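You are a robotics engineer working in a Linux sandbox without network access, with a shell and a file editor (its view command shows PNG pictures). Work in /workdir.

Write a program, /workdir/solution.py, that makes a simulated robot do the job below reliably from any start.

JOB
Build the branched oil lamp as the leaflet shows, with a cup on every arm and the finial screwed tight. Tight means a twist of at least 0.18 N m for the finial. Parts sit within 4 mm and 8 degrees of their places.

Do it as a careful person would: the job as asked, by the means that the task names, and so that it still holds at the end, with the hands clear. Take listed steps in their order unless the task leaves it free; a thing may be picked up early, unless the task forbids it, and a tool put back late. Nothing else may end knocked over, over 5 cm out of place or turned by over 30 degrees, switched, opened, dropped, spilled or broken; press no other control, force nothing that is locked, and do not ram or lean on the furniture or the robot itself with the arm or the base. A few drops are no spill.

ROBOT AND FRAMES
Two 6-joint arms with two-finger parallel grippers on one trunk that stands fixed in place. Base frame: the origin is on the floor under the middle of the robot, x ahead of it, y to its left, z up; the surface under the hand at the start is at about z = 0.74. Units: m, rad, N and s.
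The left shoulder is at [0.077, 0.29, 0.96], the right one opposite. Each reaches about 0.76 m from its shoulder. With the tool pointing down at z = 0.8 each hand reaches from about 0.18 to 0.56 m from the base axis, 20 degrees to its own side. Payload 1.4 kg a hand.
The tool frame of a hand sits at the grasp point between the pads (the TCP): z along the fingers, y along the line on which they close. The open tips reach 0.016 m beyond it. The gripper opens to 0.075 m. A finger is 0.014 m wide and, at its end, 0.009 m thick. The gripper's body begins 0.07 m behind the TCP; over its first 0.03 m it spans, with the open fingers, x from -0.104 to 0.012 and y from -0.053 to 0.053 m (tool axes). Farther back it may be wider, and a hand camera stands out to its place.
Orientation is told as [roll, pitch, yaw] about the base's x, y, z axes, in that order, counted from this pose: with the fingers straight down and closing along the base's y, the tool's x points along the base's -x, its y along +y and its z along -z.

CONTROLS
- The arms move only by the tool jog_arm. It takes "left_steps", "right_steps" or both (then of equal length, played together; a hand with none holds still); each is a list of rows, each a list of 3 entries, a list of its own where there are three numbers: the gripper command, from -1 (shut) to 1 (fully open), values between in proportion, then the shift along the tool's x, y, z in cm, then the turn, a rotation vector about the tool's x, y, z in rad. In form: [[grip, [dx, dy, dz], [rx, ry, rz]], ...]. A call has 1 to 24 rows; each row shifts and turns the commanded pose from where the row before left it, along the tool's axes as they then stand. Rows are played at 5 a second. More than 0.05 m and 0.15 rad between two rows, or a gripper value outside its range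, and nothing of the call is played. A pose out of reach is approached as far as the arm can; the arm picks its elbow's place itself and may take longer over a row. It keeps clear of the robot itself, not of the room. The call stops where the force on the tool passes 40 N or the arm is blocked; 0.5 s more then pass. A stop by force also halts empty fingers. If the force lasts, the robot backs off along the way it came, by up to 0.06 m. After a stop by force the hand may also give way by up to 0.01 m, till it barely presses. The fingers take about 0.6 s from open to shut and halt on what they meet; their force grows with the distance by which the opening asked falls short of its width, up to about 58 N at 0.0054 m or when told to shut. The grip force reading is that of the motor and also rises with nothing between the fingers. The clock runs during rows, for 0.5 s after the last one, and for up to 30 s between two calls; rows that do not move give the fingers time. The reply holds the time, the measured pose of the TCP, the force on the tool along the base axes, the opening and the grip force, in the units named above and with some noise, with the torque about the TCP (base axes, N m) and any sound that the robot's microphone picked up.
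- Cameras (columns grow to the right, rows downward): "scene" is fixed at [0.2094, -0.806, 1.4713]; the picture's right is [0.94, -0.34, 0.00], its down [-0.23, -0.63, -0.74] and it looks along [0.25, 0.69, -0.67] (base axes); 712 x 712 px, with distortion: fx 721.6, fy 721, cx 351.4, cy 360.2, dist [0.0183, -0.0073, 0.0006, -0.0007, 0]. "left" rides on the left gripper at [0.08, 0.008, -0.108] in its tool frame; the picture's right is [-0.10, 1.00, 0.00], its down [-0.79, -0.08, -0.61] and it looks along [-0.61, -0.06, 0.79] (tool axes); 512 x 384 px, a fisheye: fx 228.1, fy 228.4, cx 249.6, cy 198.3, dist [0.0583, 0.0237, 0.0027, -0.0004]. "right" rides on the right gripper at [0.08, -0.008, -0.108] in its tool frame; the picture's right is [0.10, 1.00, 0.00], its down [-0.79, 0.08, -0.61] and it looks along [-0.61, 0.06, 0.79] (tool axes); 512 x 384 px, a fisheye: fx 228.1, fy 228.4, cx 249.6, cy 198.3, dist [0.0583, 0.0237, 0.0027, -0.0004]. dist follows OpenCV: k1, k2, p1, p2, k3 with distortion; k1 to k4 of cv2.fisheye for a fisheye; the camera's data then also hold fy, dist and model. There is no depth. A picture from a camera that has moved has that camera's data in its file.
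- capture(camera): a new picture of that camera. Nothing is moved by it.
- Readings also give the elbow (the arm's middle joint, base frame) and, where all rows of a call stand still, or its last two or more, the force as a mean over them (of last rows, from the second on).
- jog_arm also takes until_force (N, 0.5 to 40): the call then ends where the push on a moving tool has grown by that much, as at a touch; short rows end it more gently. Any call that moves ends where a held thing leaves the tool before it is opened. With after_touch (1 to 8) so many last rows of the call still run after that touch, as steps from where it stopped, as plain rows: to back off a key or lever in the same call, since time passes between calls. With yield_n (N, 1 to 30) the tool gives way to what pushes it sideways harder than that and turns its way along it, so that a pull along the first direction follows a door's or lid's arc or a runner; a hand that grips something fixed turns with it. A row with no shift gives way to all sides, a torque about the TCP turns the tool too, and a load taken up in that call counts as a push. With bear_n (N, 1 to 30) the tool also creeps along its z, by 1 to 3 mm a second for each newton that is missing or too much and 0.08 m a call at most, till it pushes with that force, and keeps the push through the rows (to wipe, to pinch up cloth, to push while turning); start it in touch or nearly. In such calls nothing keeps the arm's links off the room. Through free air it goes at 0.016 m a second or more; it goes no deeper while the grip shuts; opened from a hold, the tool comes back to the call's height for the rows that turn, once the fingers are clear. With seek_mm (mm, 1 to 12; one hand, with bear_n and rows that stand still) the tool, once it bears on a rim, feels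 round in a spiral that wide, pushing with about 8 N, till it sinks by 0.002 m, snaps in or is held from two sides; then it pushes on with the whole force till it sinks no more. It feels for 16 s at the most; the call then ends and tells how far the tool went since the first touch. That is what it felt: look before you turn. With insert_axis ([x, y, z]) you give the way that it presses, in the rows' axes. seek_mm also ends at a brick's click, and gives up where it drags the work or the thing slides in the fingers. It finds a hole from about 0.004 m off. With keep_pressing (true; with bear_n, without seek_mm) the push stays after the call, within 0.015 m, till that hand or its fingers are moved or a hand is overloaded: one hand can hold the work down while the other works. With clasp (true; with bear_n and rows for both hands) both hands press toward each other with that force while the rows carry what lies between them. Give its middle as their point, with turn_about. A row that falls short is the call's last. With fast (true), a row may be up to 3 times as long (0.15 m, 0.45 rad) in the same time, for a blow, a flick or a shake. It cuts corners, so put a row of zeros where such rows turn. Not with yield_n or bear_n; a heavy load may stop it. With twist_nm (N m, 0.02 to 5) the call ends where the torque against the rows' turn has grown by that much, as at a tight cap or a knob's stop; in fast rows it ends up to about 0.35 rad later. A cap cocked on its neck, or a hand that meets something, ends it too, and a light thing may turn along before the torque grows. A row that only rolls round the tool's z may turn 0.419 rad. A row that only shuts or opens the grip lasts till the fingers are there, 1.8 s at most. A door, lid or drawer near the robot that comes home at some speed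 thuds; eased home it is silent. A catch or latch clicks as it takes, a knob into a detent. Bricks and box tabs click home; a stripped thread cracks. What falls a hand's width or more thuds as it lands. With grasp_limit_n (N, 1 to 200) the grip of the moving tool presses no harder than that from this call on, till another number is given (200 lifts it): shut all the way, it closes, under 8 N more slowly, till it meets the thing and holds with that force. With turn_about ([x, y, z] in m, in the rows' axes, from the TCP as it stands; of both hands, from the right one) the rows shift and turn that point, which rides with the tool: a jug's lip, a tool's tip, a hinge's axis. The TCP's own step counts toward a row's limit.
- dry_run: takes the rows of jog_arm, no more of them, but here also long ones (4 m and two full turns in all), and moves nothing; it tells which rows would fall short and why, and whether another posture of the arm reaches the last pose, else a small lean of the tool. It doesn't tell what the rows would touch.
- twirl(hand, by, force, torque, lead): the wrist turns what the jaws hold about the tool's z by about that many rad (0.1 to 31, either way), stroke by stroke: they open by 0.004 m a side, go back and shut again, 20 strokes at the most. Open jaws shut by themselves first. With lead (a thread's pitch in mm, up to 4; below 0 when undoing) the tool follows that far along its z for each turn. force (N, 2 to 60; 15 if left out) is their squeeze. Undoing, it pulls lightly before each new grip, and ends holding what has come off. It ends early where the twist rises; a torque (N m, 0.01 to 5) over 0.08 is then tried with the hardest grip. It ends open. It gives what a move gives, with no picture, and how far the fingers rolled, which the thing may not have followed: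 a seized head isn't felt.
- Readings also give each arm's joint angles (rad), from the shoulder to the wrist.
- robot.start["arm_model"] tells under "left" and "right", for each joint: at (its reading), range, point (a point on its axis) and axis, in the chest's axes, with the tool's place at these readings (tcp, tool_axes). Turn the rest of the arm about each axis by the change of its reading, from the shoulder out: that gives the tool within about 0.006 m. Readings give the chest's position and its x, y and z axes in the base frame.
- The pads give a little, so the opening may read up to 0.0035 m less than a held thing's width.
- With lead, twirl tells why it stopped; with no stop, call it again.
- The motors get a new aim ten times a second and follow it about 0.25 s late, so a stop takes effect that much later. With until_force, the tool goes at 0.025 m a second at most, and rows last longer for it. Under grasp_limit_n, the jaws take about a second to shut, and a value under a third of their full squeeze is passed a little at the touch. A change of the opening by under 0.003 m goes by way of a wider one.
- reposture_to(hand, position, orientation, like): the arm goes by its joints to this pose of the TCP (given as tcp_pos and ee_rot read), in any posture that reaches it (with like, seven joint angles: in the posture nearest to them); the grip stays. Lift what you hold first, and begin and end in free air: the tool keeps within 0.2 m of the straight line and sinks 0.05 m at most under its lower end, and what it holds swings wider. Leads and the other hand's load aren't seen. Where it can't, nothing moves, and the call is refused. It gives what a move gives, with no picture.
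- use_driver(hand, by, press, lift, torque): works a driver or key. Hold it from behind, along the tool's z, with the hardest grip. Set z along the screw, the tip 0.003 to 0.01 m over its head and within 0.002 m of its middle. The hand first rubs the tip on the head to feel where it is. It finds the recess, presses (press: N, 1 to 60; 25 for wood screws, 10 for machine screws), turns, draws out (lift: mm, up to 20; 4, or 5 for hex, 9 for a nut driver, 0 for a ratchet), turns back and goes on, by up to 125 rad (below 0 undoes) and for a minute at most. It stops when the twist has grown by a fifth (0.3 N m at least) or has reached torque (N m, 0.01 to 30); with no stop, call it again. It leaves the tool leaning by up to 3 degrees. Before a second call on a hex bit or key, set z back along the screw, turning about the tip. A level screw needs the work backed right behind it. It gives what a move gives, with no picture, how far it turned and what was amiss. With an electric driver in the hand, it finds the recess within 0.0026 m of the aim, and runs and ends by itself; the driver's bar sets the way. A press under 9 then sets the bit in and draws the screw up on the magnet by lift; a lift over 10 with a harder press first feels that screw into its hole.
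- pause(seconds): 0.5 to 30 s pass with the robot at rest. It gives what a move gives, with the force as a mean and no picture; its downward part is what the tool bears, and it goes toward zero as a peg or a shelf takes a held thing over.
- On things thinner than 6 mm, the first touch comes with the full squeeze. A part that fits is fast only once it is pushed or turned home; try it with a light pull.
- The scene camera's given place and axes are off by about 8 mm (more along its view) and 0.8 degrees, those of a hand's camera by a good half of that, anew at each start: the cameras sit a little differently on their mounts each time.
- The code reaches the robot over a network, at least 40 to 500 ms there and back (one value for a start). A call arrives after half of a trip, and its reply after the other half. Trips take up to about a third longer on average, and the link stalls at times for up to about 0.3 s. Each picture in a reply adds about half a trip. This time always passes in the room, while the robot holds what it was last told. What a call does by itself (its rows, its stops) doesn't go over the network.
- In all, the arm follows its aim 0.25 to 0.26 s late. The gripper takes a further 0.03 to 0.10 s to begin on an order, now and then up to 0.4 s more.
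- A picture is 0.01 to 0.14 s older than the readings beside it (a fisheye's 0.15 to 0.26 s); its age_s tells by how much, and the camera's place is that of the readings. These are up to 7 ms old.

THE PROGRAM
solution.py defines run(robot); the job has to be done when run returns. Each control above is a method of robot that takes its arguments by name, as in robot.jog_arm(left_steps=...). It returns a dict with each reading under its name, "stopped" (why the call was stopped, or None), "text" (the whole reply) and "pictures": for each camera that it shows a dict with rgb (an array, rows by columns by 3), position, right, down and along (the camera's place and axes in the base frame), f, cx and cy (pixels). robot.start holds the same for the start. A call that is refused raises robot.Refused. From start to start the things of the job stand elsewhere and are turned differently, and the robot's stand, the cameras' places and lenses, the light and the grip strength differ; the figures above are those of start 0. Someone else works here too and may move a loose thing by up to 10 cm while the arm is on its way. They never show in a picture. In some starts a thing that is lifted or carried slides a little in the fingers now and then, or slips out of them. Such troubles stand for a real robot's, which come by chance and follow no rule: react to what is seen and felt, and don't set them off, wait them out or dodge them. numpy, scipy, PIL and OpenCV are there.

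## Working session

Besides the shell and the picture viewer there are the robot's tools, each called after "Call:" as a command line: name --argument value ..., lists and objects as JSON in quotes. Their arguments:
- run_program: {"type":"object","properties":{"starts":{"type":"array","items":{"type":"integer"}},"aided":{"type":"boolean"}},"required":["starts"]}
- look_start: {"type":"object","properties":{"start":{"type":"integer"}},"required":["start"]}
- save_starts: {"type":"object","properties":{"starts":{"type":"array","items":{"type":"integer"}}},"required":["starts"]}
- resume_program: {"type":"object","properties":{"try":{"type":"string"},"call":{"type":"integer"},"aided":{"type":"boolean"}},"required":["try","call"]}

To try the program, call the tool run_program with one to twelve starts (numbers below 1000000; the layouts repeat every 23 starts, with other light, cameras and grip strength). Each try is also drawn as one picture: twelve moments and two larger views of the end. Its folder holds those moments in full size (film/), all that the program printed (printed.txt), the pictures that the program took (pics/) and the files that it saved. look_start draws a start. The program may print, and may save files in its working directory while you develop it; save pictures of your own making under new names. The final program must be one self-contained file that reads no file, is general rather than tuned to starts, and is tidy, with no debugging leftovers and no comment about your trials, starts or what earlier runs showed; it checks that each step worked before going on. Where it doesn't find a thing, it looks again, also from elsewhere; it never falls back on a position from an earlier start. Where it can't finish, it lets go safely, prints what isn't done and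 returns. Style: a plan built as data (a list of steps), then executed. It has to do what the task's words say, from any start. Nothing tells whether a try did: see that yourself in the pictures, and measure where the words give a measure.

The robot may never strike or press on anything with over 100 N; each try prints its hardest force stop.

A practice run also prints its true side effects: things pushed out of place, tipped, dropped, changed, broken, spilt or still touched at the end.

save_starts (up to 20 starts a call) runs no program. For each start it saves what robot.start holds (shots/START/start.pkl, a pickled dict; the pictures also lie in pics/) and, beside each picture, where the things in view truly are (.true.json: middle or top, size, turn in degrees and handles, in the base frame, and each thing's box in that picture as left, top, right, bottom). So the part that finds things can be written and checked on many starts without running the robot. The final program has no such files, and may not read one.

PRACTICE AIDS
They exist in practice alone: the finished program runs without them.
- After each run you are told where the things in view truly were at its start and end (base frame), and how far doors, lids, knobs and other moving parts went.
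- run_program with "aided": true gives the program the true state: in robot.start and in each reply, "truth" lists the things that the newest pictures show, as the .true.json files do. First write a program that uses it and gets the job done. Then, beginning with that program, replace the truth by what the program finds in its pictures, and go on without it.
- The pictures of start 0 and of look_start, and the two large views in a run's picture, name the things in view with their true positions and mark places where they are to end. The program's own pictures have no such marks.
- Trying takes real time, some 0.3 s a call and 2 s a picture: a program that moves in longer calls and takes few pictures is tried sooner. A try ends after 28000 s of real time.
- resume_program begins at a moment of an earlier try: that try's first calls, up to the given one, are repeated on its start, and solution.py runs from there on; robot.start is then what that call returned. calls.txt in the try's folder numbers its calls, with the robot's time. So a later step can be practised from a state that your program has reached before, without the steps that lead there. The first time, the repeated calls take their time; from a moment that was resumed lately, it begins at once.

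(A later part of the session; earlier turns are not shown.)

```bash
cd /workdir; cat src/fit.py src/body.py src/hand.py src/parts.py
```

```text
# ---------------------------------------------------------------- fitting shapes to pictures

class Sighting:
    """A shape in a picture. Its pose in the camera is a chain of uncertain poses, some of them inverted."""

    def __init__(self, view, shape, chain, blockers=(), brass=True):
        self.view, self.shape, self.chain, self.blockers, self.brass = view, shape, chain, blockers, brass
        self.support, self.count = 0.0, 0

    def links(self):
        return [inv(link.at) if inverted else link.at for link, inverted in self.chain]

    def relative(self):
        T = np.eye(4)
        for link in self.links():
            T = T @ link
        return T

    def choose(self, most=400):
        """Picks the edge samples that the camera should see: outlines and sharp creases."""
        T, edges, lens = self.relative(), self.shape.edges, self.view.lens
        eye = inv(T)[:3, 3]
        facing = np.einsum('nki,ni->nk', edges[:, 2:], unit(eye - edges[:, 0]))
        rim = facing[:, 0] * facing[:, 1] < 0
        index = np.nonzero(rim | (self.shape.sharp & (facing.min(1) > 0.2)))[0]
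        index = index[sample(self.view.clear, lens.project(apply(T, edges[index, 0]))) > 0.9]
        index = index[np.linspace(0, len(index) - 1, min(len(index), most)).astype(int)]
        outward = unit(edges[index, 2] + edges[index, 3])
        keep = ~self.shape.hides(edges[index, 0] + 0.0004 * outward, eye)
        index, outward = index[keep], outward[keep]
        for shape, at in self.blockers:
            if not len(index):
                break
            back = inv(at) @ self.view.at
            keep = ~shape.hides(apply(back @ T, edges[index, 0] + 0.001 * outward), back[:3, 3], 0.0007)
            index, outward = index[keep], outward[keep]
        self.index, self.outward, self.rim = index, outward, rim[index]

    def search(self, reach):
        """Looks across each chosen edge, this many pixels each way, for the edge in the picture."""
        T, edges, lens = self.relative(), self.shape.edges[self.index], self.view.lens
        at, rates = pixel_rates(lens, apply(T, edges[:, 0]))
        along, out = (np.einsum('nij,nj->ni', rates, d @ T[:3, :3].T) for d in (edges[:, 1], self.outward))
        across = unit(along[:, ::-1] * (1, -1) + 1e-9)
        across *= np.where((across * out).sum(1) < 0, -1, 1)[:, None]
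        offsets = np.arange(-np.ceil(reach) - 2, np.ceil(reach) + 2.1, 0.5)
        line = (at[:, None] + offsets[:, None] * across[:, None]).reshape(-1, 2)
        shade = sample(self.view.shades, line).reshape(len(at), len(offsets), 4)
        offset, self.strength, self.bare = locate_edges(shade, offsets, reach, self.rim & self.brass)
        self.across, self.found = across, at + offset[:, None] * across
        self.share = np.minimum(np.linalg.norm(along, axis=1) * 0.002 / 3, 1)

    def misses(self):
        """How far (pixels) the model's edges lie from the found ones, and the rates of that for each link."""
        links, X = self.links(), self.shape.edges[self.index, 0]
        inner = []
        for link in links[::-1]:
            inner.append(X)
            X = apply(link, X)
        at, rates = pixel_rates(self.view.lens, X)
        row, J = np.einsum('ni,nij->nj', self.across, rates), []
        for (_, inverted), link, local in zip(self.chain, links, inner[::-1]):
            if inverted:
                J.append(-np.c_[row, np.cross(apply(link, local), row)])
            row = row @ link[:3, :3]
            if not inverted:
                J.append(np.c_[row, np.cross(local, row)])
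        return ((at - self.found) * self.across).sum(1), J


def locate_edges(shade, offsets, reach, outline):
    """The likeliest edge on each line of samples: its offset, its strength, and whether brass ends there."""
    rise = shade[:, 2:] - shade[:, :-2]
    offsets, n = offsets[1:-1], np.arange(len(shade))
    brass = shade[..., 3]
    bare = outline & (brass[:, len(offsets) // 2:].min(1) < 0.3) & (brass[:, :len(offsets) // 2 + 2].max(1) > 0.6)
    fading = np.sqrt(2 * np.maximum(-rise[..., 3], 0) * np.maximum(rise[..., 2] - rise[..., 1], 0))
    score = np.where(bare[:, None], fading, np.linalg.norm(rise[..., :3], axis=-1))
    peak = (score[:, 1:-1] >= score[:, :-2]) & (score[:, 1:-1] > score[:, 2:]) & (np.abs(offsets[1:-1]) <= reach)
    rank = np.sqrt(score[:, 1:-1]) * peak * np.exp(-(offsets[1:-1] / reach) ** 2)
    k = rank.argmax(1) + 1
    low, top, high = score[n, k - 1], score[n, k], score[n, k + 1]
    fraction = np.clip((low - high) / (2 * (low + high) - 4 * top - 1e-9), -0.5, 0.5)
    return offsets[k] + 0.5 * fraction, top * peak[n, k - 1], bare


def fit(sightings, reaches=(5, 3, 2)):
    """Moves all uncertain poses of the sightings till the edges agree; updates what is known of them."""
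    unknowns = list({id(link): link for s in sightings for link, _ in s.chain}.values())
    place = {id(link): slice(6 * k, 6 * k + 6) for k, link in enumerate(unknowns)}
    priors = [link.at for link in unknowns]
    for reach in reaches:
        for s in sightings:
            s.choose()
        sightings = [s for s in sightings if len(s.index)]
        for s in sightings:
            s.search(reach)
        for scale in (reach / 2, reach / 3, reach / 4):
            H, pull = np.zeros((6 * len(unknowns),) * 2), np.zeros(6 * len(unknowns))
            for link, prior in zip(unknowns, priors):
                k = place[id(link)]
                H[k, k], pull[k] = link.information, link.information @ untwist(inv(prior) @ link.at)
            for s in sightings:
                miss, rates = s.misses()
                J = np.zeros((len(miss), len(pull)))
                for (link, _), rate in zip(s.chain, rates):
                    J[:, place[id(link)]] += rate
                trust = np.clip(s.strength / np.where(s.bare, 0.12, 0.08), 0, 1) ** 2
                weight = s.share * trust / (1 + (miss / scale) ** 2) ** 2 / np.where(s.bare, 0.7, 0.8) ** 2
                H += J.T @ (J * weight[:, None])
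                pull += J.T @ (miss * weight)
                s.count, s.support = len(miss), (trust * (np.abs(miss) < 0.9)).sum() / max(len(miss), 1)
            step = -np.linalg.solve(H, pull)
            for link in unknowns:
                link.at = link.at @ twist(step[place[id(link)]])
    doubt = np.linalg.inv(H)
    for link in unknowns:
        link.information = np.linalg.inv(doubt[place[id(link)], place[id(link)]])


# ---------------------------------------------------------------- the robot's own bulk

def finger(sign):
    """One finger, from the pad's plane outward: its slim end and its broad root."""
    levels = ((16, -7, 7, 9), (0, -10, 8, 9), (-24, -32, 9, 15), (-52, -92, 10, 23), (-70, -92, 10, 24))
    rings = np.array([[(x, sign * y, z) for x in (back, front) for y in (0, thick)] for z, back, front, thick in levels])
    return [convex(rings[span].reshape(-1, 3) / 1000, 0.008) for span in (np.s_[:3], np.s_[2:])]


def bulky(shape, berth):
    """The shape, marked as one that should keep further from things than a fingertip."""
    shape.berth = berth
    return shape


FINGERS = {sign: finger(sign) for sign in (-1, 1)}
PALM = [bulky(box(*spans, 0.012), 0.002) for spans in (((-104, 12), 106, (-100, -70)), ((-78, -10), 68, (-200, -100)))]
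CAMERA = [bulky(box(*spans, 0.012), 0.002) for spans in (((-10, 88), 8, (-122, -114)), ((62, 98), 28, (-127, -92)))]
LIMBS = [(link, bulky(box(*spans, 0.02), 0.008)) for link, spans in (
    (1, (76, 76, (0, 264))), (2, ((-45, 90), 90, (-45, 90))), (2, ((90, 245), 60, (30, 90))), (3, ((-35, 95), 76, (-110, 35))))]
TRUNK = np.vstack([box((60, 130), 860, (760, 900), 0.02).skin, box((-20, 60), 140, (900, 1400), 0.02).skin])


def gripper(side, tool, width):
    """The solids of a gripper and their poses; tool may be a stack of poses."""
    camera = tool @ shift(y=0.008 * SIGN[side])
    return ([(shape, tool @ shift(y=sign * width / 2)) for sign in (-1, 1) for shape in FINGERS[sign]]
            + [(shape, tool) for shape in PALM] + [(shape, camera) for shape in CAMERA])


def whole_arm(side, frames, width):
    return gripper(side, frames[5], width) + [(shape, frames[k]) for k, shape in LIMBS]


def skin_of(solids):
    return np.vstack([apply(at, shape.skin) for shape, at in solids] + [np.zeros((0, 3))])


class Obstacles:
    """What an arm has to keep clear of: the table, and clouds of points that each ask for an extra margin."""
    AMPLE = 0.03

    def __init__(self, *clouds, table=True):
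        self.clouds = [(cKDTree(points), extra) for points, extra in clouds if len(points)]
        self.table = table

    def __add__(self, other):
        both = Obstacles(table=self.table or other.table)
        both.clouds = self.clouds + other.clouds
        return both

    def room(self, solids, enough=AMPLE, least=-0.004):
        """The clearance, from the least that matters up to what is enough, for each of a stack of poses of solids."""
        room = np.full(len(solids[0][1]), enough)
        for shape, poses in solids:
            middles = poses[:, :3, :3] @ shape.middle + poses[:, :3, 3]
            if self.table and middles[:, 2].min() - shape.radius < TABLE + enough + shape.berth:
                room = np.minimum(room, (poses[:, 2, :3] @ shape.skin.T).min(1) + poses[:, 2, 3] - TABLE - shape.berth)
            for tree, extra in self.clouds:
                extra += shape.berth
                reach = shape.radius + enough + extra
                for k in np.nonzero((tree.query(middles, distance_upper_bound=reach)[0] < reach) & (room > least))[0]:
                    if len(shape.solids) == 1:
                        near = tree.data[tree.query_ball_point(middles[k], reach)]
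                        free = shape.depth((near - poses[k, :3, 3]) @ poses[k, :3, :3]).min()
                    else:
                        skin = apply(poses[k], shape.skin[::2])
                        free = tree.query(skin, distance_upper_bound=enough + extra + 0.002)[0].min() - 0.002
                    room[k] = min(room[k], free - extra)
        return room


# ---------------------------------------------------------------- moving a hand

class Trouble(Exception):
    """A step did not work out."""


class Hand:
    """One arm with its gripper and camera: its readings, its command, and its ways of moving."""
    OPEN = 0.075
    LEVER = np.array([0.4, 0.45, 0.35, 0.28, 0.2, 0.12])      # how far the hand moves for a turn of each joint
    FRICTION = np.radians([0.12, 0.32, 0.3, 0.35, 0.28, 0.2])

    def __init__(self, robot, side):
        self.robot, self.side, self.linkage = robot, side, Linkage(side)
        self.q, self.way, self.offset = None, np.zeros(6), np.eye(4)
        self.opening, self.load, self.other, self.bias = self.OPEN, None, None, np.zeros(6)
        self.note(robot.start)
        self.command = self.reading

    def note(self, reply):
        turn = Rotation.from_euler('xyz', reply[self.side + '_ee_rot']).as_matrix()
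        self.reading = pose(turn @ DOWN, reply[self.side + '_tcp_pos'])
        q = inverse(self.side, self.reading)[0]
        if self.q is not None:
            self.way = np.clip(self.way + (q - self.q) / 0.002, -1, 1)
        self.q, self.width = q, reply[self.side + '_width']
        self.force = np.array(reply.get(self.side + '_mean force', reply[self.side + '_contact_force']), float)

    def call(self, control, **arguments):
        reply = getattr(self.robot, control)(**arguments)
        self.note(reply)
        self.other.note(reply)
        return reply

    @property
    def tool(self):
        """Where the tool truly is."""
        return self.offset @ self.linkage.tool(self.q, self.way)

    def joints(self, tool):
        return self.linkage.joints(inv(self.offset) @ tool, self.way)

    def solids(self, q=None, width=None):
        frames = [self.offset @ f for f in self.linkage.frames(self.q if q is None else q, self.way)]
        return whole_arm(self.side, frames, self.width if width is None else width)

    @property
    def grasp(self):
        """The pose of what the hand holds, in the tool's axes."""
        return self.linkage.mount @ self.load.at

    def bulk(self, q=None, width=None):
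        """The solids of the arm and of what it holds."""
        solids = self.solids(q, width)
        return solids + ([(self.load.shape, solids[4][1] @ self.grasp)] if self.load else [])

    def room(self, obstacles, q, enough=Obstacles.AMPLE):
        return obstacles.room(self.bulk(q), enough)

    def play(self, aims, rest=0, **options):
        """Plays commanded poses as rows; tells why they were cut short, if they were."""
        aims = list(aims) + [aims[-1] if len(aims) else self.command] * rest
        grip = float(np.clip(2 * self.opening / self.OPEN - 1, -1, 1))
        for first in range(0, len(aims), 24):
            batch = [self.command] + aims[first:first + 24]
            moves = [untwist(inv(a) @ b) for a, b in zip(batch, batch[1:])]
            rows = [[grip, (100 * m[:3]).tolist(), m[3:].tolist()] for m in moves]
            self.reply = self.call('jog_arm', **{self.side + '_steps': rows}, **options)
            stop = self.reply['stopped'] or ('out of reach' in self.reply['text'] and 'out of reach')
            self.command = self.reading if stop else batch[-1]
            if stop:
                return stop
        return None

    def aims(self, corners, pace=0.04):
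        """Commanded poses along straight lines between joint angles, in steps that a row allows."""
        aims, last = [], self.command
        for a, b in zip([inverse(self.side, self.command)[0]] + list(corners), corners):
            n = 1
            while True:
                leg = forward(self.side, a + np.linspace(0, 1, n + 1)[1:, None] * (b - a))
                worst = max(max(d / pace, t / 0.14) for d, t in map(gap, [last] + list(leg), leg))
                if worst <= 1:
                    break
                n = max(n + 1, int(n * worst))
            aims, last = aims + list(leg), leg[-1]
        return aims

    def route(self, goal, obstacles, margin=0.012):
        """Joint angles, one after the other, that lead freely to the goal; None if there are none."""
        rng = np.random.default_rng(len(self.linkage.sightings))
        ends = np.array([self.q, goal])
        tools, slack = forward(self.side, ends), np.minimum(self.room(obstacles, ends) - 0.002, margin)
        away = [moved(T, d) for T in tools for d in (0.05 * EZ, 0.12 * EZ, 0.2 * EZ, -0.07 * T[:3, 2])]
        lifted, reach = inverse(self.side, np.array(away))
        drawn = ends[rng.integers(0, 2, 90)] + rng.normal(0, 0.3, (90, 6)) * (1, 0.6, 0.6, 1, 1, 1) - (0, 0.2, 0.2, 0, 0, 0)
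        nodes = np.clip(np.vstack([lifted[reach > -0.4], drawn]), Q_LOW + 0.15, Q_HIGH - 0.15)
        nodes[:, 2] = np.maximum(nodes[:, 2], 0.6)
        nodes = np.vstack([ends, nodes])
        cost = np.linalg.norm((nodes[:, None] - nodes) * self.LEVER, axis=-1) + 0.03
        checked = set()
        for attempt in range(150):
            if attempt == 1:
                cramped = 2 + np.nonzero(self.room(obstacles, nodes[2:], margin) < margin)[0]
                cost[cramped], cost[:, cramped] = 0, 0
            before, path = dijkstra(cost, indices=0, return_predecessors=True)[1], [1]
            while path[0] > 0:
                path.insert(0, before[path[0]])
            if path[0] < 0:
                return None
            for a, b in zip(path, path[1:]):
                if (a, b) not in checked:
                    s = steps(cost[a, b], 0.012)
                    q = nodes[a] + s[:, None] * (nodes[b] - nodes[a])
                    need = (slack + 0.2 * np.linalg.norm((q[:, None] - ends) * self.LEVER, axis=-1) - 0.003).min(1)
                    if (self.room(obstacles, q, margin) < np.minimum(need, margin)).any():
                        cost[a, b] = cost[b, a] = 0
                        break
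                    checked.add((a, b))
            else:
                return nodes[path[1:]]
        return None

    def travel(self, goal, obstacles):
        """Goes through free air to these joint angles; tells whether it got there."""
        for _ in range(3):
            route = self.route(goal, obstacles)
            if route is None:
                return False
            aims = self.aims([q for q in route for _ in range(2)])
            stop = self.play(aims, rest=1)
            self.offset = np.eye(4)
            if not stop:
                lag = self.q + self.FRICTION * self.way - goal
                self.command = forward(self.side, goal + lag * np.clip(np.abs(lag) / 0.02, 0.2, 1))
                self.learn_bias()
                return True
        return False

    def learn_bias(self):
        """Notes by how much, friction apart, the joints rest off their command in free air."""
        self.bias = inverse(self.side, self.command)[0] - self.q - self.FRICTION * self.way

    def glide(self, tool, pace=0.015, rest=1, **options):
        """Moves the tool straight to a true pose, making up for the joints' friction."""
        start, q, way, corners = self.tool, self.q, self.way, []
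        distance, angle = gap(start, tool)
        n = max(pieces(distance, pace), pieces(angle, 0.1))
        for s in np.arange(1, n + 1) / n:
            goal, room = self.joints(between(start, tool, s))
            if room < -0.25:
                return 'out of reach'
            q, way = goal, np.clip(way + (goal - q) / 0.002, -1, 1)
            corners.append(goal + self.bias + self.FRICTION * way)
        return self.play(self.aims(corners), rest, **options)

    def settle(self, tool, within=0.0007, tries=4, pace=0.015):
        """Glides through free air to a pose, and corrects till the readings agree; tells what stopped it, if anything."""
        for _ in range(tries):
            stop = self.glide(tool, pace)
            if stop:
                return stop
            self.learn_bias()
            distance, angle = gap(self.tool, tool)
            if distance < within and angle < 12 * within:
                break
        return None

    def grip(self, opening, **options):
        self.opening = min(opening, self.OPEN)
        return self.play([], rest=2, **options)


# ---------------------------------------------------------------- the parts (mm; each stands on its origin)

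SOCKET = 21.0


def arm_bends(reach):
    return np.array([(0, 6.7), (0.326 * reach, 17.3), (0.62 * reach, 7), (reach - 5.5, 7), (reach - 1.6, 8.6),
                     (reach, 12.5), (reach, 21.5)])


def lamp_arm(reach):
    """An arm; its origin is where the block sits on the hub, and x points to the cup."""
    bends, shape = arm_bends(reach), box(7, 7, (-15.7, 0)) + box(11.2, 11.2, (0, 15.1))
    for a, b in zip(bends, bends[1:]):
        shape += tube(a, b, 3.45)
    seat = turned([(0, 21), (5, 21), (9.4, 22.7), (9.4, 24.5), (2.8, 24.5), (2.8, 32), (0, 32)])
    return (shape + seat.placed(shift(x=reach / 1000))).tidied()


def hub(lobes):
    turns = [pose(spin(2, 2 * np.pi * k / lobes)) for k in range(lobes)]
    lobe = [(26.2, -11.1), (28.2, -10.3), (29.1, -8.2), (29.1, 8.2), (28.2, 10.3), (26.2, 11.1), (11.1, 11.1)]
    corners = np.vstack([lobe[:7 if lobes == 4 else 6] @ T[:2, :2].T for T in turns])
    body = sum((box(58, 22, (0, 18)).placed(T) for T in turns[:lobes // 2]), Shape()).tidied()
    holes = sum((square_hole(SOCKET, 7.7, 18).placed(T) for T in turns), square_hole(0, 8.9, 18))
    return Shape(body.solids, body.skin, prism_edges(corners, 0, 17.7)) + holes


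def rod(side=8.0, taper=195.6, neck=201.8, top=217.6):
    square = np.array([(-1, -1), (1, -1), (1, 1), (-1, 1)]) / 2
    cone = np.vstack([np.c_[square * side, [taper] * 4], np.c_[square * 5.8, [neck] * 4]]) / 1000
    thread = turned([(0, neck), (3.7, neck), (3.7, top - 1.2), (2.7, top), (0, top)])
    return (box(side, side, (19, taper)) + convex(cone) + thread).tidied()


SHAPES = {
    'foot': turned([(0, 0), (73, 0), (73, 7.5), (45, 14.3), (12, 20), (0, 20)], 0.006),
    'rod': rod(),
    'dish': turned([(0, 0), (52, 0), (60, 6), (62, 11), (60.5, 11), (52, 3), (12, 3), (12, 22), (6, 22), (6, 18)], 0.005),
    'short baluster': turned([(0, 0), (12, 0), (12.4, 3.3), (16.7, 9), (17.9, 15), (17, 20), (11.9, 27), (12.3, 30),
                              (6.1, 30), (6.1, 26)]),
    'tall baluster': turned([(0, 0), (12.4, 0), (12.4, 2.7), (9.4, 9), (9.2, 17.5), (13.2, 26), (13.4, 33.3), (9.4, 41.8),
                             (9.2, 51.3), (12.2, 56.4), (12.5, 60), (6.1, 60), (6.1, 56)]),
    'cross hub': hub(4),
    'straight hub': hub(2),
    'long arm': lamp_arm(85),
    'short arm': lamp_arm(48.6),
    'cup': turned([(0, 0), (9.5, 0), (9.2, 1.8), (7.2, 4.5), (7.6, 8.9), (15.4, 12.3), (19.4, 18.2), (20.5, 26.5),
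                   (19.6, 27.8), (18, 22), (8, 13), (0, 12)]),
    'bowl': turned([(0, 0), (12.3, 0), (12.3, 2.3), (9.3, 8), (9.7, 15.7), (22.1, 23), (25.8, 28.1), (26.6, 36.8),
                    (25.4, 36.8), (20, 26), (9.5, 24), (9.5, 36.6), (6.2, 36.6), (6.2, 33)]),
    'finial': turned([(0, 0), (13.4, 0), (13.8, 11.8), (8.7, 16.4), (8.3, 18.1), (11.1, 24.2), (7.6, 33.4), (1.3, 45), (0, 45)]),
}
COUNTS = {kind: {'long arm': 4, 'short arm': 2, 'cup': 6}.get(kind, 1) for kind in SHAPES if kind != 'rod'}
```

```bash
cd /workdir; cat src/find.py src/eyes.py src/grasp.py
```

```text
# ---------------------------------------------------------------- finding parts in pictures

class Thing(Guess):
    """A part of the lamp, as far as it is known."""

    def __init__(self, kind, at):
        super().__init__(at, spread(5, 12))
        self.kind, self.shape, self.likeness = kind, SHAPES[kind], 0.0
        rise = self.middle[2] - self.shape.middle[2] - TABLE
        self.standing = 'arm' not in kind and at[2, 2] > 0.9 and abs(rise) < 0.007
        if self.standing:
            self.at = pose(swing(at[:3, 2], EZ) @ at[:3, :3], self.middle - (self.shape.middle[2] + rise) * EZ)
            self.information = spread((5, 5, 0.3), (0.2, 0.2, 15))

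    @property
    def middle(self):
        return apply(self.at, self.shape.middle)

    @property
    def solid(self):
        return self.shape, self.at


def lattice(low, high, size):
    return np.stack(np.meshgrid(*(np.arange(a, b, size, dtype=np.float32) for a, b in zip(low, high)), indexing='ij'), -1)


def in_the_way(solids, view, target, radius):
    """Those of the solids that may hide, or be hidden by, a ball about the target."""
    eye = view.at[:3, 3]
    rays = np.array([apply(at, shape.middle) for shape, at in solids] + [target]) - eye
    size = np.arcsin(np.minimum(np.r_[[shape.radius for shape, _ in solids], radius] / np.linalg.norm(rays, axis=1), 1))
    apart = np.arccos(np.clip(unit(rays) @ unit(rays[-1]), -1, 1))
    return [solid for solid, near in zip(solids, apart < size + size[-1]) if near]


def silhouette(view, shape, at):
    """A window of the picture about the shape, and the pixels in it that the shape covers."""
    uv, size = view.pixels(apply(at, shape.skin)), (view.lens.width, view.lens.height)
    (left, top), (right, bottom) = np.clip([uv.min(0) - 6, uv.max(0) + 7], 0, size).astype(int)
    window, back = np.s_[top:bottom, left:right], inv(at) @ view.at
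    rays, covered = view.lens.grid[window], np.zeros((bottom - top, right - left), np.uint8)
    if covered.size:
        cv2.fillConvexPoly(covered, cv2.convexHull((uv - (left, top)).round().astype(np.int32)), 1)
        covered = cv2.dilate(covered, np.ones((3, 3), np.uint8))
        covered[covered > 0] = shape.hides(apply(back, 2 * rays[covered > 0]), back[:3, 3])
    return window, covered


def widened(image, pixels):
    return cv2.dilate(image, cv2.getStructuringElement(cv2.MORPH_ELLIPSE, (2 * pixels + 1,) * 2))


def showing(views, thing, most=7):
    """Those of the views that show a thing best."""
    points = apply(thing.at, thing.shape.probes[0])
    worth = np.array([v.sample(v.clear, points).mean() ** 2 / np.linalg.norm(v.at[:3, 3] - thing.middle) for v in views])
    return [views[k] for k in np.argsort(-worth)[:most] if worth[k] > 1.2]


def sightings_of(thing, views, solids):
    return [Sighting(v, thing.shape, [(Guess(v.at, v.information), True), (thing, False)],
                     in_the_way(solids, v, thing.middle, thing.shape.radius)) for v in views]


def likeness(sightings, taken=None):
    """How well fitted sightings show their shape: new brass inside its outline, none round it, and its edges."""
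    inside, around, edges = np.zeros((3, 2))
    for s in sightings:
        if s.count:
            T, lens = s.relative(), s.view.lens
            at, across = lens.project(apply(T, s.shape.edges[s.index[s.rim], 0])), s.across[s.rim]
            size = lens.f[0] / np.linalg.norm(apply(T, s.shape.middle))
            inner, outer = at - max(0.0022 * size, 1.2) * across, at + max(0.003 * size, 3) * across
            weight = s.share[s.rim] * ~s.shape.hides(apply(inv(T), 2 * lens.rays(outer)), inv(T)[:3, 3], 0.001)
            free = [1 - sample(taken[s.view], uv) if taken else 1 for uv in (inner, outer)]
            inside += (weight * free[0]) @ sample(s.view.evidence, inner), (weight * (1 + free[0]) / 2).sum()
            around += (weight * free[1]) @ np.maximum(sample(s.view.evidence, outer), 0), (weight * free[1]).sum()
            edges += s.support * s.share.sum(), s.share.sum()
    inside, around, edges = (total / (weight + 3) for total, weight in (inside, around, edges))
    return ((1 + inside) / 2 - around) * np.sqrt(edges)


class Search:
    """Finds parts where the views agree on brass that no known thing accounts for."""
    CELL, LIKELY = 0.0025, 0.43

    def __init__(self, views, known, clutter):
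        self.views, self.clutter, self.solids = views, clutter, clutter.rack + [clutter.top]
        self.rng = np.random.default_rng(len(views))
        self.taken = {view: np.zeros(view.hidden.shape, np.uint8) for view in views}
        for solid in known:
            self.account(*solid)

    def account(self, shape, at):
        self.solids.append((shape, at))
        for view in self.views:
            window, covered = silhouette(view, shape, at)
            if covered.size:
                self.taken[view][window] |= widened(covered, 2)

    def agreement(self, points, slack):
        """From zero to one: how well the views agree on new brass at the points, give or take some pixels."""
        against, support, shades = np.zeros(len(points)), np.zeros(len(points)), []
        possible = self.clutter.possible(points)
        for shape, at in self.clutter.rack + [self.clutter.top]:
            depth = shape.depth(apply(inv(at), points))
            shades.append((shape, inv(at), (depth < 0.04) & (points[:, 2] < TABLE + shape.skin[:, 2].max())))
            possible &= depth > -0.009
        alive = np.nonzero(possible)[0]
        for view in self.views:
            uv = view.pixels(points[alive])
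            seen = sample(widened(view.evidence, slack) if slack else view.evidence, uv)
            weight = np.minimum(0.15 / ((points[alive] - view.at[:3, 3]) ** 2).sum(1), 1) ** 1.5
            for shape, back, shaded in shades:
                close = np.nonzero(shaded[alive] & (seen < 0))[0]
                weight[close[shape.hides(apply(back, points[alive[close]]), apply(back, view.at[:3, 3]))]] = 0
            against[alive] += weight * np.maximum(-seen, 0)
            support[alive] += np.sqrt(weight) * np.maximum(seen, 0) * (1 - sample(self.taken[view], uv))
            alive = alive[against[alive] < 3.5]
        return np.exp(-against * 5 / (support + 2.5)) * np.clip(support - 0.9, 0, 1)

    def lumps(self, grid):
        """The lumps of new brass on a coarse grid: the corner and the finer cells' agreement of each."""
        layers = np.array_split(grid, 1 + grid.size // 200000, 2)
        coarse = np.dstack([self.agreement(layer.reshape(-1, 3), 2).reshape(layer.shape[:3]) for layer in layers])
        labels = ndimage.label(coarse > 0.4, np.ones((3, 3, 3)))[0]
        for k, box in enumerate(ndimage.find_objects(labels)):
            if (labels[box] == k + 1).sum() > 12:
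                mine = ndimage.binary_dilation(np.pad(labels[box] == k + 1, 2), np.ones((3, 3, 3)))
                mine, corner = np.kron(mine, np.ones((2, 2, 2), bool)), grid[box][0, 0, 0] - 4.5 * self.CELL
                cells = np.zeros(mine.shape, np.float32)
                cells[mine] = self.agreement(corner + np.argwhere(mine) * self.CELL, 0)
                if (cells > 0.5).sum() > 60:
                    yield corner, cells

    def match(self, kind, posture, corner, cells):
        """How well a part in some posture fits a lump at best, and in which pose."""
        shape, rng, full = SHAPES[kind], self.rng, np.argwhere(cells > 0.5) * self.CELL + corner
        inner, outer = shape.probes
        probes = (np.vstack([inner, outer]) - shape.middle).astype(np.float32) / self.CELL
        weights = np.r_[np.full(len(inner), 1 / len(inner)), np.full(len(outer), -0.6 / len(outer))].astype(np.float32)

        def worth(R, p):
            at = (R.reshape(-1, 3).astype(np.float32) @ probes.T).reshape(len(R), 3, -1)
            at += ((p - corner) / self.CELL + 0.5)[..., None]
            return cells.ravel()[np.ravel_multi_index(at.astype(int).transpose(1, 0, 2), cells.shape, mode='clip')] @ weights

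        standing = posture == 'usual' and 'arm' not in kind
        downs = [-EZ] if standing or posture == 'leaning' else shape.rests[:2 if posture == 'usual' else None]
        n = 300 if standing else int(30000 * shape.radius * min(len(downs) + 1, 5))
        rests, rest = np.array([swing(down, -EZ) for down in downs]), rng.integers(0, len(downs), n)
        lying = np.arange(n) < {'usual': n, 'leaning': 0, 'tumbled': n // 2}[posture]
        lean = Rotation.from_rotvec(rng.normal(0, 0.25, (n, 3)) * ~lying[:, None]).as_matrix()
        R = lean @ spin(2, rng.uniform(0, 2 * np.pi, n)) @ rests[rest]
        p = full[rng.integers(0, len(full), n)] - (R @ probes[rng.integers(0, len(inner), n), :, None])[..., 0] * self.CELL
        p[lying, 2] = TABLE - (rests[:, 2] @ (shape.skin - shape.middle).T).min(1)[rest[lying]]
        for size, kept in ((0.004, 40), (0.003, 25), (0.002, 12), (0.0015, 6), (0.001, 3)):
            best = np.argsort(-worth(R, p))[:kept // 3 if standing else kept]
            R, p, n = np.repeat(R[best], 20, 0), np.repeat(p[best], 20, 0), 20 * len(best)
            change = rng.normal(0, size, (n, 6)) * (np.arange(n) % 20 > 0)[:, None]
            change[::1 if standing else 2, 2:5] = 0
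            R, p = Rotation.from_rotvec(change[:, 3:] / shape.radius).as_matrix() @ R, p + change[:, :3]
        scores = worth(R, p)
        at = pose(R[scores.argmax()], p[scores.argmax()]) @ shift(*-shape.middle)
        covered = cKDTree(apply(at, shape.skin)[:, :2]).query(full[::1 + len(full) // 300, :2])[0] < 0.005
        return scores.max() + 0.5 * covered.mean(), at

    def offers(self, corner, cells, kinds):
        """The things that a lump may be, fitted to the pictures."""
        extent = np.linalg.norm(np.ptp(np.argwhere(cells > 0.5), axis=0)) * self.CELL
        kinds, things = [kind for kind in kinds if SHAPES[kind].radius < 0.9 * extent], []
        for posture in ('usual', 'leaning', 'tumbled'):
            if max((thing.likeness for thing in things), default=0) > 0.64:
                break
            matches = [(*self.match(kind, posture, corner, cells), kind) for kind in kinds]
            matches.sort(key=lambda match: -match[0])
            for score, at, kind in matches[:3]:
                if score > max(0.45, matches[0][0] - 0.22):
                    thing = Thing(kind, at)
                    sightings = sightings_of(thing, showing(self.views, thing), self.solids)
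                    fit(sightings)
                    thing.likeness = likeness(sightings, self.taken) - (0 if thing.standing or 'arm' in kind else 0.12)
                    things.append(thing)
        return things

    def run(self, low, high, wanted):
        """Finds up to the wanted numbers of each kind in a box of space, the likeliest things first."""
        wanted, found, offers = dict(wanted), [], []
        grids = [lattice(low, high, 2 * self.CELL)]
        while grids and any(wanted.values()):
            kinds = [kind for kind in wanted if wanted[kind]]
            for corner, cells in [lump for grid in grids for lump in self.lumps(grid)]:
                room = np.maximum(corner, low), np.minimum(corner + np.array(cells.shape) * self.CELL, high)
                offers += [(room, thing) for thing in self.offers(corner, cells, kinds)]
            grids, settled = [], set()
            for room, thing in sorted(offers, key=lambda offer: -offer[1].likeness):
                clash = any((other.shape.depth(apply(inv(other.at) @ thing.at, thing.shape.probes[0])) < 0).mean() > 0.08
                            for other in found if np.linalg.norm(other.middle - thing.middle) < 0.15)
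                if id(room) not in settled and wanted[thing.kind] and thing.likeness > self.LIKELY and not clash:
                    settled.add(id(room))
                    wanted[thing.kind] -= 1
                    found.append(thing)
                    self.account(*thing.solid)
                    grids.append(lattice(*room, 2 * self.CELL))
            self.log = getattr(self, 'log', []) + offers
            offers = []
        return found


# ---------------------------------------------------------------- what else is on the table

class Clutter:
    """The table's outline, the rack, and a height map of all that is not bare table."""
    CELL, CORNER, RACK_HEIGHT = 0.003, np.array([0.08, -0.96, TABLE]), 0.02

    def __init__(self, views):
        self.grid = lattice(self.CORNER, (1.04, 0.96, TABLE + 0.001), self.CELL)[:, :, 0]
        tables = [cv2.erode(view.table().astype(np.uint8), np.ones((3, 3), np.uint8)) for view in views]

        def share(images, points, reach=0.8):
            near = [view.sample(view.clear, points) * (np.linalg.norm(points - view.at[:3, 3], axis=-1) < reach) for view in views]
            return sum(view.sample(image, points) * w for view, image, w in zip(views, images, near)) / (sum(near) + 1e-6)

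        bare = share(tables, self.grid) > 0.05
        self.top = self.rectangle(self.largest(bare), -0.04, -0.001)
        inside = self.top[0].depth(apply(inv(self.top[1]), self.grid - 0.02 * EZ)) < -0.008
        self.bare, taken = bare & inside, ndimage.binary_opening(inside & ~bare, np.ones((2, 2)))
        colours = [view.ratios(0.8) for view in views]
        wood = [((yellow > 0.15) & (view.evidence < 0)).astype(np.uint8) for view, (_, yellow) in zip(views, colours)]
        pale = [((red < -0.25) & (yellow < 0.15)).astype(np.uint8) for red, yellow in colours]
        wood = ndimage.binary_closing(share(wood, self.grid + self.RACK_HEIGHT * EZ, 0.6) > 0.5, np.ones((5, 5))) & inside
        wood = self.largest(ndimage.binary_opening(wood, np.ones((7, 7))))
        self.rack = [self.rectangle(wood, 0, self.RACK_HEIGHT)] if wood.sum() * self.CELL ** 2 > 0.01 else []
        self.height, rising = np.zeros(bare.shape), taken.copy()
        for z in np.arange(0.01, 0.3, 0.01):
            self.height[rising] = z
            rising[rising] = share(tables, self.grid[rising] + z * EZ) < 0.05
        leaflet = self.largest(taken & ndimage.binary_closing(share(pale, self.grid) > 0.5, np.ones((9, 9))))
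        slope = np.cumsum(ndimage.binary_dilation(leaflet, np.ones((3, 15))), 0) * self.CELL * 1.9
        self.height = np.where(leaflet, np.minimum(slope, 0.3), self.height)
        self.leaflet = ndimage.binary_dilation(leaflet, np.ones((3, 21)))
        for solid in self.rack:
            self.erase(*solid)

    @staticmethod
    def largest(mask):
        labels, n = ndimage.label(mask)
        return labels == 1 + np.bincount(labels.ravel())[1:].argmax() if n else mask

    def rectangle(self, mask, low, high):
        """The box, between two heights over the table, that just covers a mask's cells."""
        middle, sides, angle = cv2.minAreaRect(self.grid[mask][:, :2].copy())
        shape = box(*(1000 * (np.array(sides) + self.CELL)), (1000 * low, 1000 * high), min(sides) / 25)
        return shape, pose(spin(2, np.radians(angle)), np.r_[middle, TABLE])

    def cells(self, points):
        return np.clip(((points - self.CORNER)[..., :2] / self.CELL).round().astype(np.int32), 0, np.array(self.bare.shape) - 1)

    def possible(self, points):
        """Where a part can be: anywhere but in the leaflet, whose drawings look like brass."""
        return ~self.leaflet[tuple(self.cells(points).T)]

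    def erase(self, shape, at):
        """Takes what a known thing accounts for out of the height map."""
        cells = self.cells(apply(at, shape.skin)).astype(np.int32)
        covered = cv2.fillConvexPoly(np.zeros(self.height.shape, np.uint8), cv2.convexHull(cells[:, ::-1].copy()), 1)
        self.height[(widened(covered, 3) > 0) & (self.height < 0.15)] = 0

    def cloud(self):
        """Points on the height map, on the rack and on the wall behind the table."""
        height = self.height * ndimage.binary_opening(self.height > 0, np.ones((3, 3)))
        height = np.maximum(height, 0.2 * ndimage.binary_dilation(
            ndimage.binary_opening(height > 0, np.ones((9, 9))) & (self.grid[..., 0] > self.grid[self.bare][:, 0].max() - 0.16)
            & (height < 0.15), np.ones((9, 9))))
        height = ndimage.maximum_filter(height, 2)[::2, ::2]
        lowest = ndimage.minimum_filter(height, 3)
        points = [self.grid[::2, ::2][(height > 0) & (height - d > lowest - 0.004)] + np.outer(height[(height > 0) & (height - d > lowest - 0.004)] - d, EZ)
                  for d in np.arange(0, 0.3, 0.008)]
        wall = lattice((self.grid[self.bare][:, 0].max(), -0.9, TABLE), (self.grid[self.bare][:, 0].max() + 0.001, 0.9, 1.4), 0.03)
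        return np.vstack(points + [wall.reshape(-1, 3), skin_of(self.rack)])


# ---------------------------------------------------------------- looking

SURVEY = np.radians([[52, -3, 99, 60, 109, 72], [-3, 8, 101, 50, 109, 82], [-20, 10, 95, 56, 103, 105],
                     [28, 9, 88, 57, 85, -11], [24, 7, 92, 51, 69, -79], [10, -9, 112, 37, 60, -103],
                     [-18, 1, 110, 47, 61, -103], [-26, 10, 115, 36, 101, -106], [-53, -3, 116, 64, 73, -59],
                     [-46, 7, 112, 37, 67, -87], [-28, -5, 112, 53, 59, -44], [-36, 8, 119, 29, 71, -28]])
PARKED = np.radians([-50, -10, 100, 65, 90, 0])


class Eyes:
    """Takes pictures with the hands' cameras and tells where they were taken from."""

    def __init__(self, robot, hands):
        self.robot, self.hands, self.map = robot, hands, None

    def capture(self, hand):
        picture = self.robot.capture(camera=hand.side)['pictures'][hand.side]
        view = View(picture, hand.tool @ hand.linkage.mount, hand.side)
        view.q, view.way, hand.lens = hand.q, hand.way, view.lens
        own = hand.solids()
        view.robot = own[:6] + own[8:] + hand.other.solids()
        covered = np.zeros(view.hidden.shape, np.uint8)
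        for shape, at in view.robot:
            X = apply(inv(view.at) @ at, shape.skin)
            X = X[X[:, 2] > 0.15 * np.linalg.norm(X, axis=1)]
            if len(X) > 2:
                cv2.fillConvexPoly(covered, cv2.convexHull(view.lens.project(X).round().astype(np.int32)), 1)
        view.hidden = cv2.dilate(covered, np.ones((7, 7), np.uint8)) > 0
        return view

    def chart(self, views):
        """Makes the table's map from first pictures, and learns from them how the arms truly stand."""
        placed = [max(views[:4], key=lambda v: v.table().sum())]
        self.map = TableMap(placed)
        for lap in range(4):
            before = len(placed)
            for view in views + views:
                if view not in placed and self.map.locate(view, wide=True):
                    self.map.add(view)
                    placed.append(view)
            if len(placed) < 4 or (lap > 1 and len(placed) == before):
                break
            self.map.adjust(placed)
            for hand in self.hands:
                hand.linkage.sightings = [v for v in placed if v.side == hand.side]
            calibrate([hand.linkage for hand in self.hands if hand.linkage.sightings])
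            placed = [v for hand in self.hands for v in hand.linkage.believable()]
            self.map = TableMap(placed)
            for hand in self.hands:
                for view in views:
                    if view.side == hand.side and view not in placed:
                        view.at = hand.linkage.tool(view.q, view.way) @ hand.linkage.mount
        if any(len(hand.linkage.sightings) < 5 for hand in self.hands):
            raise Trouble('the pictures of the table do not fit together')
        for view in placed:
            view.information = spread(0.4, 0.08)
        return placed

    def look(self, hand):
        """A new picture; where the table tells its place, the hand's place is corrected too."""
        view = self.capture(hand)
        view.information = spread(1.5, 0.3)
        if self.map.locate(view):
            hand.linkage.sightings.append(view)
            hand.offset = view.at @ inv(hand.linkage.tool(hand.q, hand.way) @ hand.linkage.mount)
        return view

    def viewpoint(self, hand, target, obstacles, blockers, distance, liking, radius=0.03):
        """Joint angles from which the hand's camera sees the target freely, from a direction that is liked."""
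        rng, n = np.random.default_rng(len(hand.linkage.sightings)), 6000
        q = rng.uniform(Q_LOW + 0.15, Q_HIGH - 0.15, (n, 6))
        q[:, :3], q[:, 3] = (0, 0, 1.5), rng.uniform(-1.0, 2.1, n)
        heading = np.arctan2(*(target - shoulder(hand.side))[1::-1])
        q[:, 0] = -SIGN[hand.side] * heading + rng.uniform(-0.6, 0.6, n)
        cameras = forward(hand.side, q) @ hand.linkage.mount
        span = distance * (1 + 0.9 * rng.random(n) ** 2)
        rim = np.minimum(radius / span * 228, 70)
        pixels = np.c_[rng.uniform(150, 350, n), rng.uniform(12 + rim, 160 - rim)]
        toward = -np.einsum('nij,nj->ni', cameras[:, :3, :3], hand.lens.rays(pixels))
        cameras[:, :3, 3] = target + span[:, None] * toward
        q, reach = hand.linkage.joints(cameras @ inv(hand.linkage.mount))
        cost = np.log(span / distance) - liking(toward) + 0.5 * np.linalg.norm((q - hand.q) * hand.LEVER, axis=1)
        order = np.nonzero((reach > 0.12) & (cameras[:, 2, 3] > TABLE + 0.035))[0]
        probes = target + np.vstack([np.zeros(3), 0.3 * radius * np.eye(3), -0.3 * radius * np.eye(3)[:2]])
        for k in order[np.argsort(cost[order])][:250]:
            if any(shape.hides(apply(inv(at), probes), apply(inv(at), cameras[k, :3, 3])).any() for shape, at in blockers):
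                continue
            if hand.room(obstacles, q[k:k + 1], enough=0.016)[0] >= 0.016:
                yield q[k]


# ---------------------------------------------------------------- ways to hold the parts

def pinch(centre, axis, width, about=None, firm=True):
    """A line (mm) along which the fingers can close on a part, and an axis about which that line may be turned.

    A firm pinch holds the part well enough to mount it."""
    return np.array(centre) / 1000, unit(axis), width / 1000, about, firm


def arm_pinches(reach):
    pinches, bends = [pinch((0, 0, 8), EY, 11.2)] * 4, np.insert(arm_bends(reach), 1, 0, 1)
    for a, b in zip(bends[:3], bends[1:]):
        for s in (0.35, 0.5, 0.65):
            pinches.append(pinch(a + s * (b - a), EY, 6.9, unit(b - a), False))
    return pinches + [pinch((reach - 2, 0, 17.8), EZ, 28.3, firm=False), pinch((0, 0, -0.3), EZ, 30.8, firm=False)] * 2


PINCHES = {
    'rod': [pinch((0, 0, z), axis, 8) for z in (165, 175, 185) for axis in (EX, EY)],
    'dish': [pinch((0, 0, 16), EY, 24, EZ)],
    'short baluster': [pinch((0, 0, 15), EY, 35.8, EZ), pinch((0, 0, 15), EZ, 30, firm=False)],
    'tall baluster': [pinch((0, 0, 30), EY, 26.8, EZ)] * 2 + [pinch((0, 0, 30), EZ, 60, firm=False)],
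    'cross hub': [pinch((0, 0, 10), axis, 58.2) for axis in (EX, EY)] * 2
    + [pinch(21 * side, EZ, 18, firm=False) for side in (EX, EY, -EX, -EY)],
    'straight hub': [pinch((0, 0, 10), EY, 22.2), pinch((0, 0, 10), EX, 58.2)] * 2
    + [pinch((x, 0, 9), EY, 22.2, firm=False) for x in (-19, 19)],
    'long arm': arm_pinches(85),
    'short arm': arm_pinches(48.6),
    'cup': [pinch((0, 0, 24), EY, 40.6, EZ)] * 3 + [pinch((0, 0, 1), EY, 19, EZ, False)],
    'bowl': [pinch((0, 0, 33), EY, 53, EZ)] * 3 + [pinch((0, 0, 2), EY, 24.6, EZ, False)],
    'finial': [pinch((0, 0, 7), EY, 27.4, EZ)] * 3 + [pinch((0, 0, 24.2), EY, 22.2, EZ, False)],
}


class Grasps:
    """A stack of tool poses on a part, in the part's axes: with their widths, depths and firmness."""

    def __init__(self, tools, width, depth, firm):
        self.tools, self.width, self.depth, self.firm = tools, width, depth, firm

    def __len__(self):
        return len(self.width)

    def __getitem__(self, index):
        return Grasps(self.tools[index], self.width[index], self.depth[index], self.firm[index])

    @classmethod
    def drawn(cls, kind, rng, each=1500):
        columns = []
        for centre, axis, width, about, firm in PINCHES[kind]:
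            y = np.outer(rng.choice((-1, 1), each), axis)
            if about is not None:
                y = Rotation.from_rotvec(np.outer(rng.uniform(0, 2 * np.pi, each), about)).apply(y)
            z = unit(np.cross(y, rng.normal(size=(each, 3))))
            depth = rng.uniform(0, 0.0125, each)
            tools = pose(np.stack([np.cross(y, z), y, z], -1), centre - depth[:, None] * z)
            columns.append((tools, np.full(each, width), depth, np.full(each, firm)))
        return cls(*map(np.concatenate, zip(*columns)))


def drawn_back(tool, distance):
    return tool @ shift(z=-distance)


def strain(hand, tools):
    """How awkward it is for the hand to stand at these poses; infinite where it can't."""
    q, room = hand.joints(tools)
    return np.where(room > 0.1, 0.05 / np.maximum(room - 0.05, 0.05) + 0.15 * np.abs(q[..., 4] - np.pi / 2), np.inf)


def clearance(hand, obstacles, tools, width, load=None, enough=0.008):
    """The least room that an arm has at some tool poses, with a load (shape, pose in the tool's axes) if given."""
    solids = hand.solids(hand.joints(np.array(tools))[0], width)
    if load:
        solids.append((load[0], solids[4][1] @ load[1]))
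    return obstacles.room(solids, enough, 0.0).min()


def best_of(costs, check, patience=400, wanted=5):
    """Goes through candidates, the cheapest first, till some pass a check; gives the best one's cost and findings."""
    passed = []
    for k in np.argsort(costs)[:patience]:
        if not np.isfinite(costs[k]) or len(passed) >= wanted:
            break
        result = check(k)
        if result:
            passed.append((costs[k] + result[0], *result[1:]))
    return min(passed, key=lambda entry: entry[0], default=None)
```

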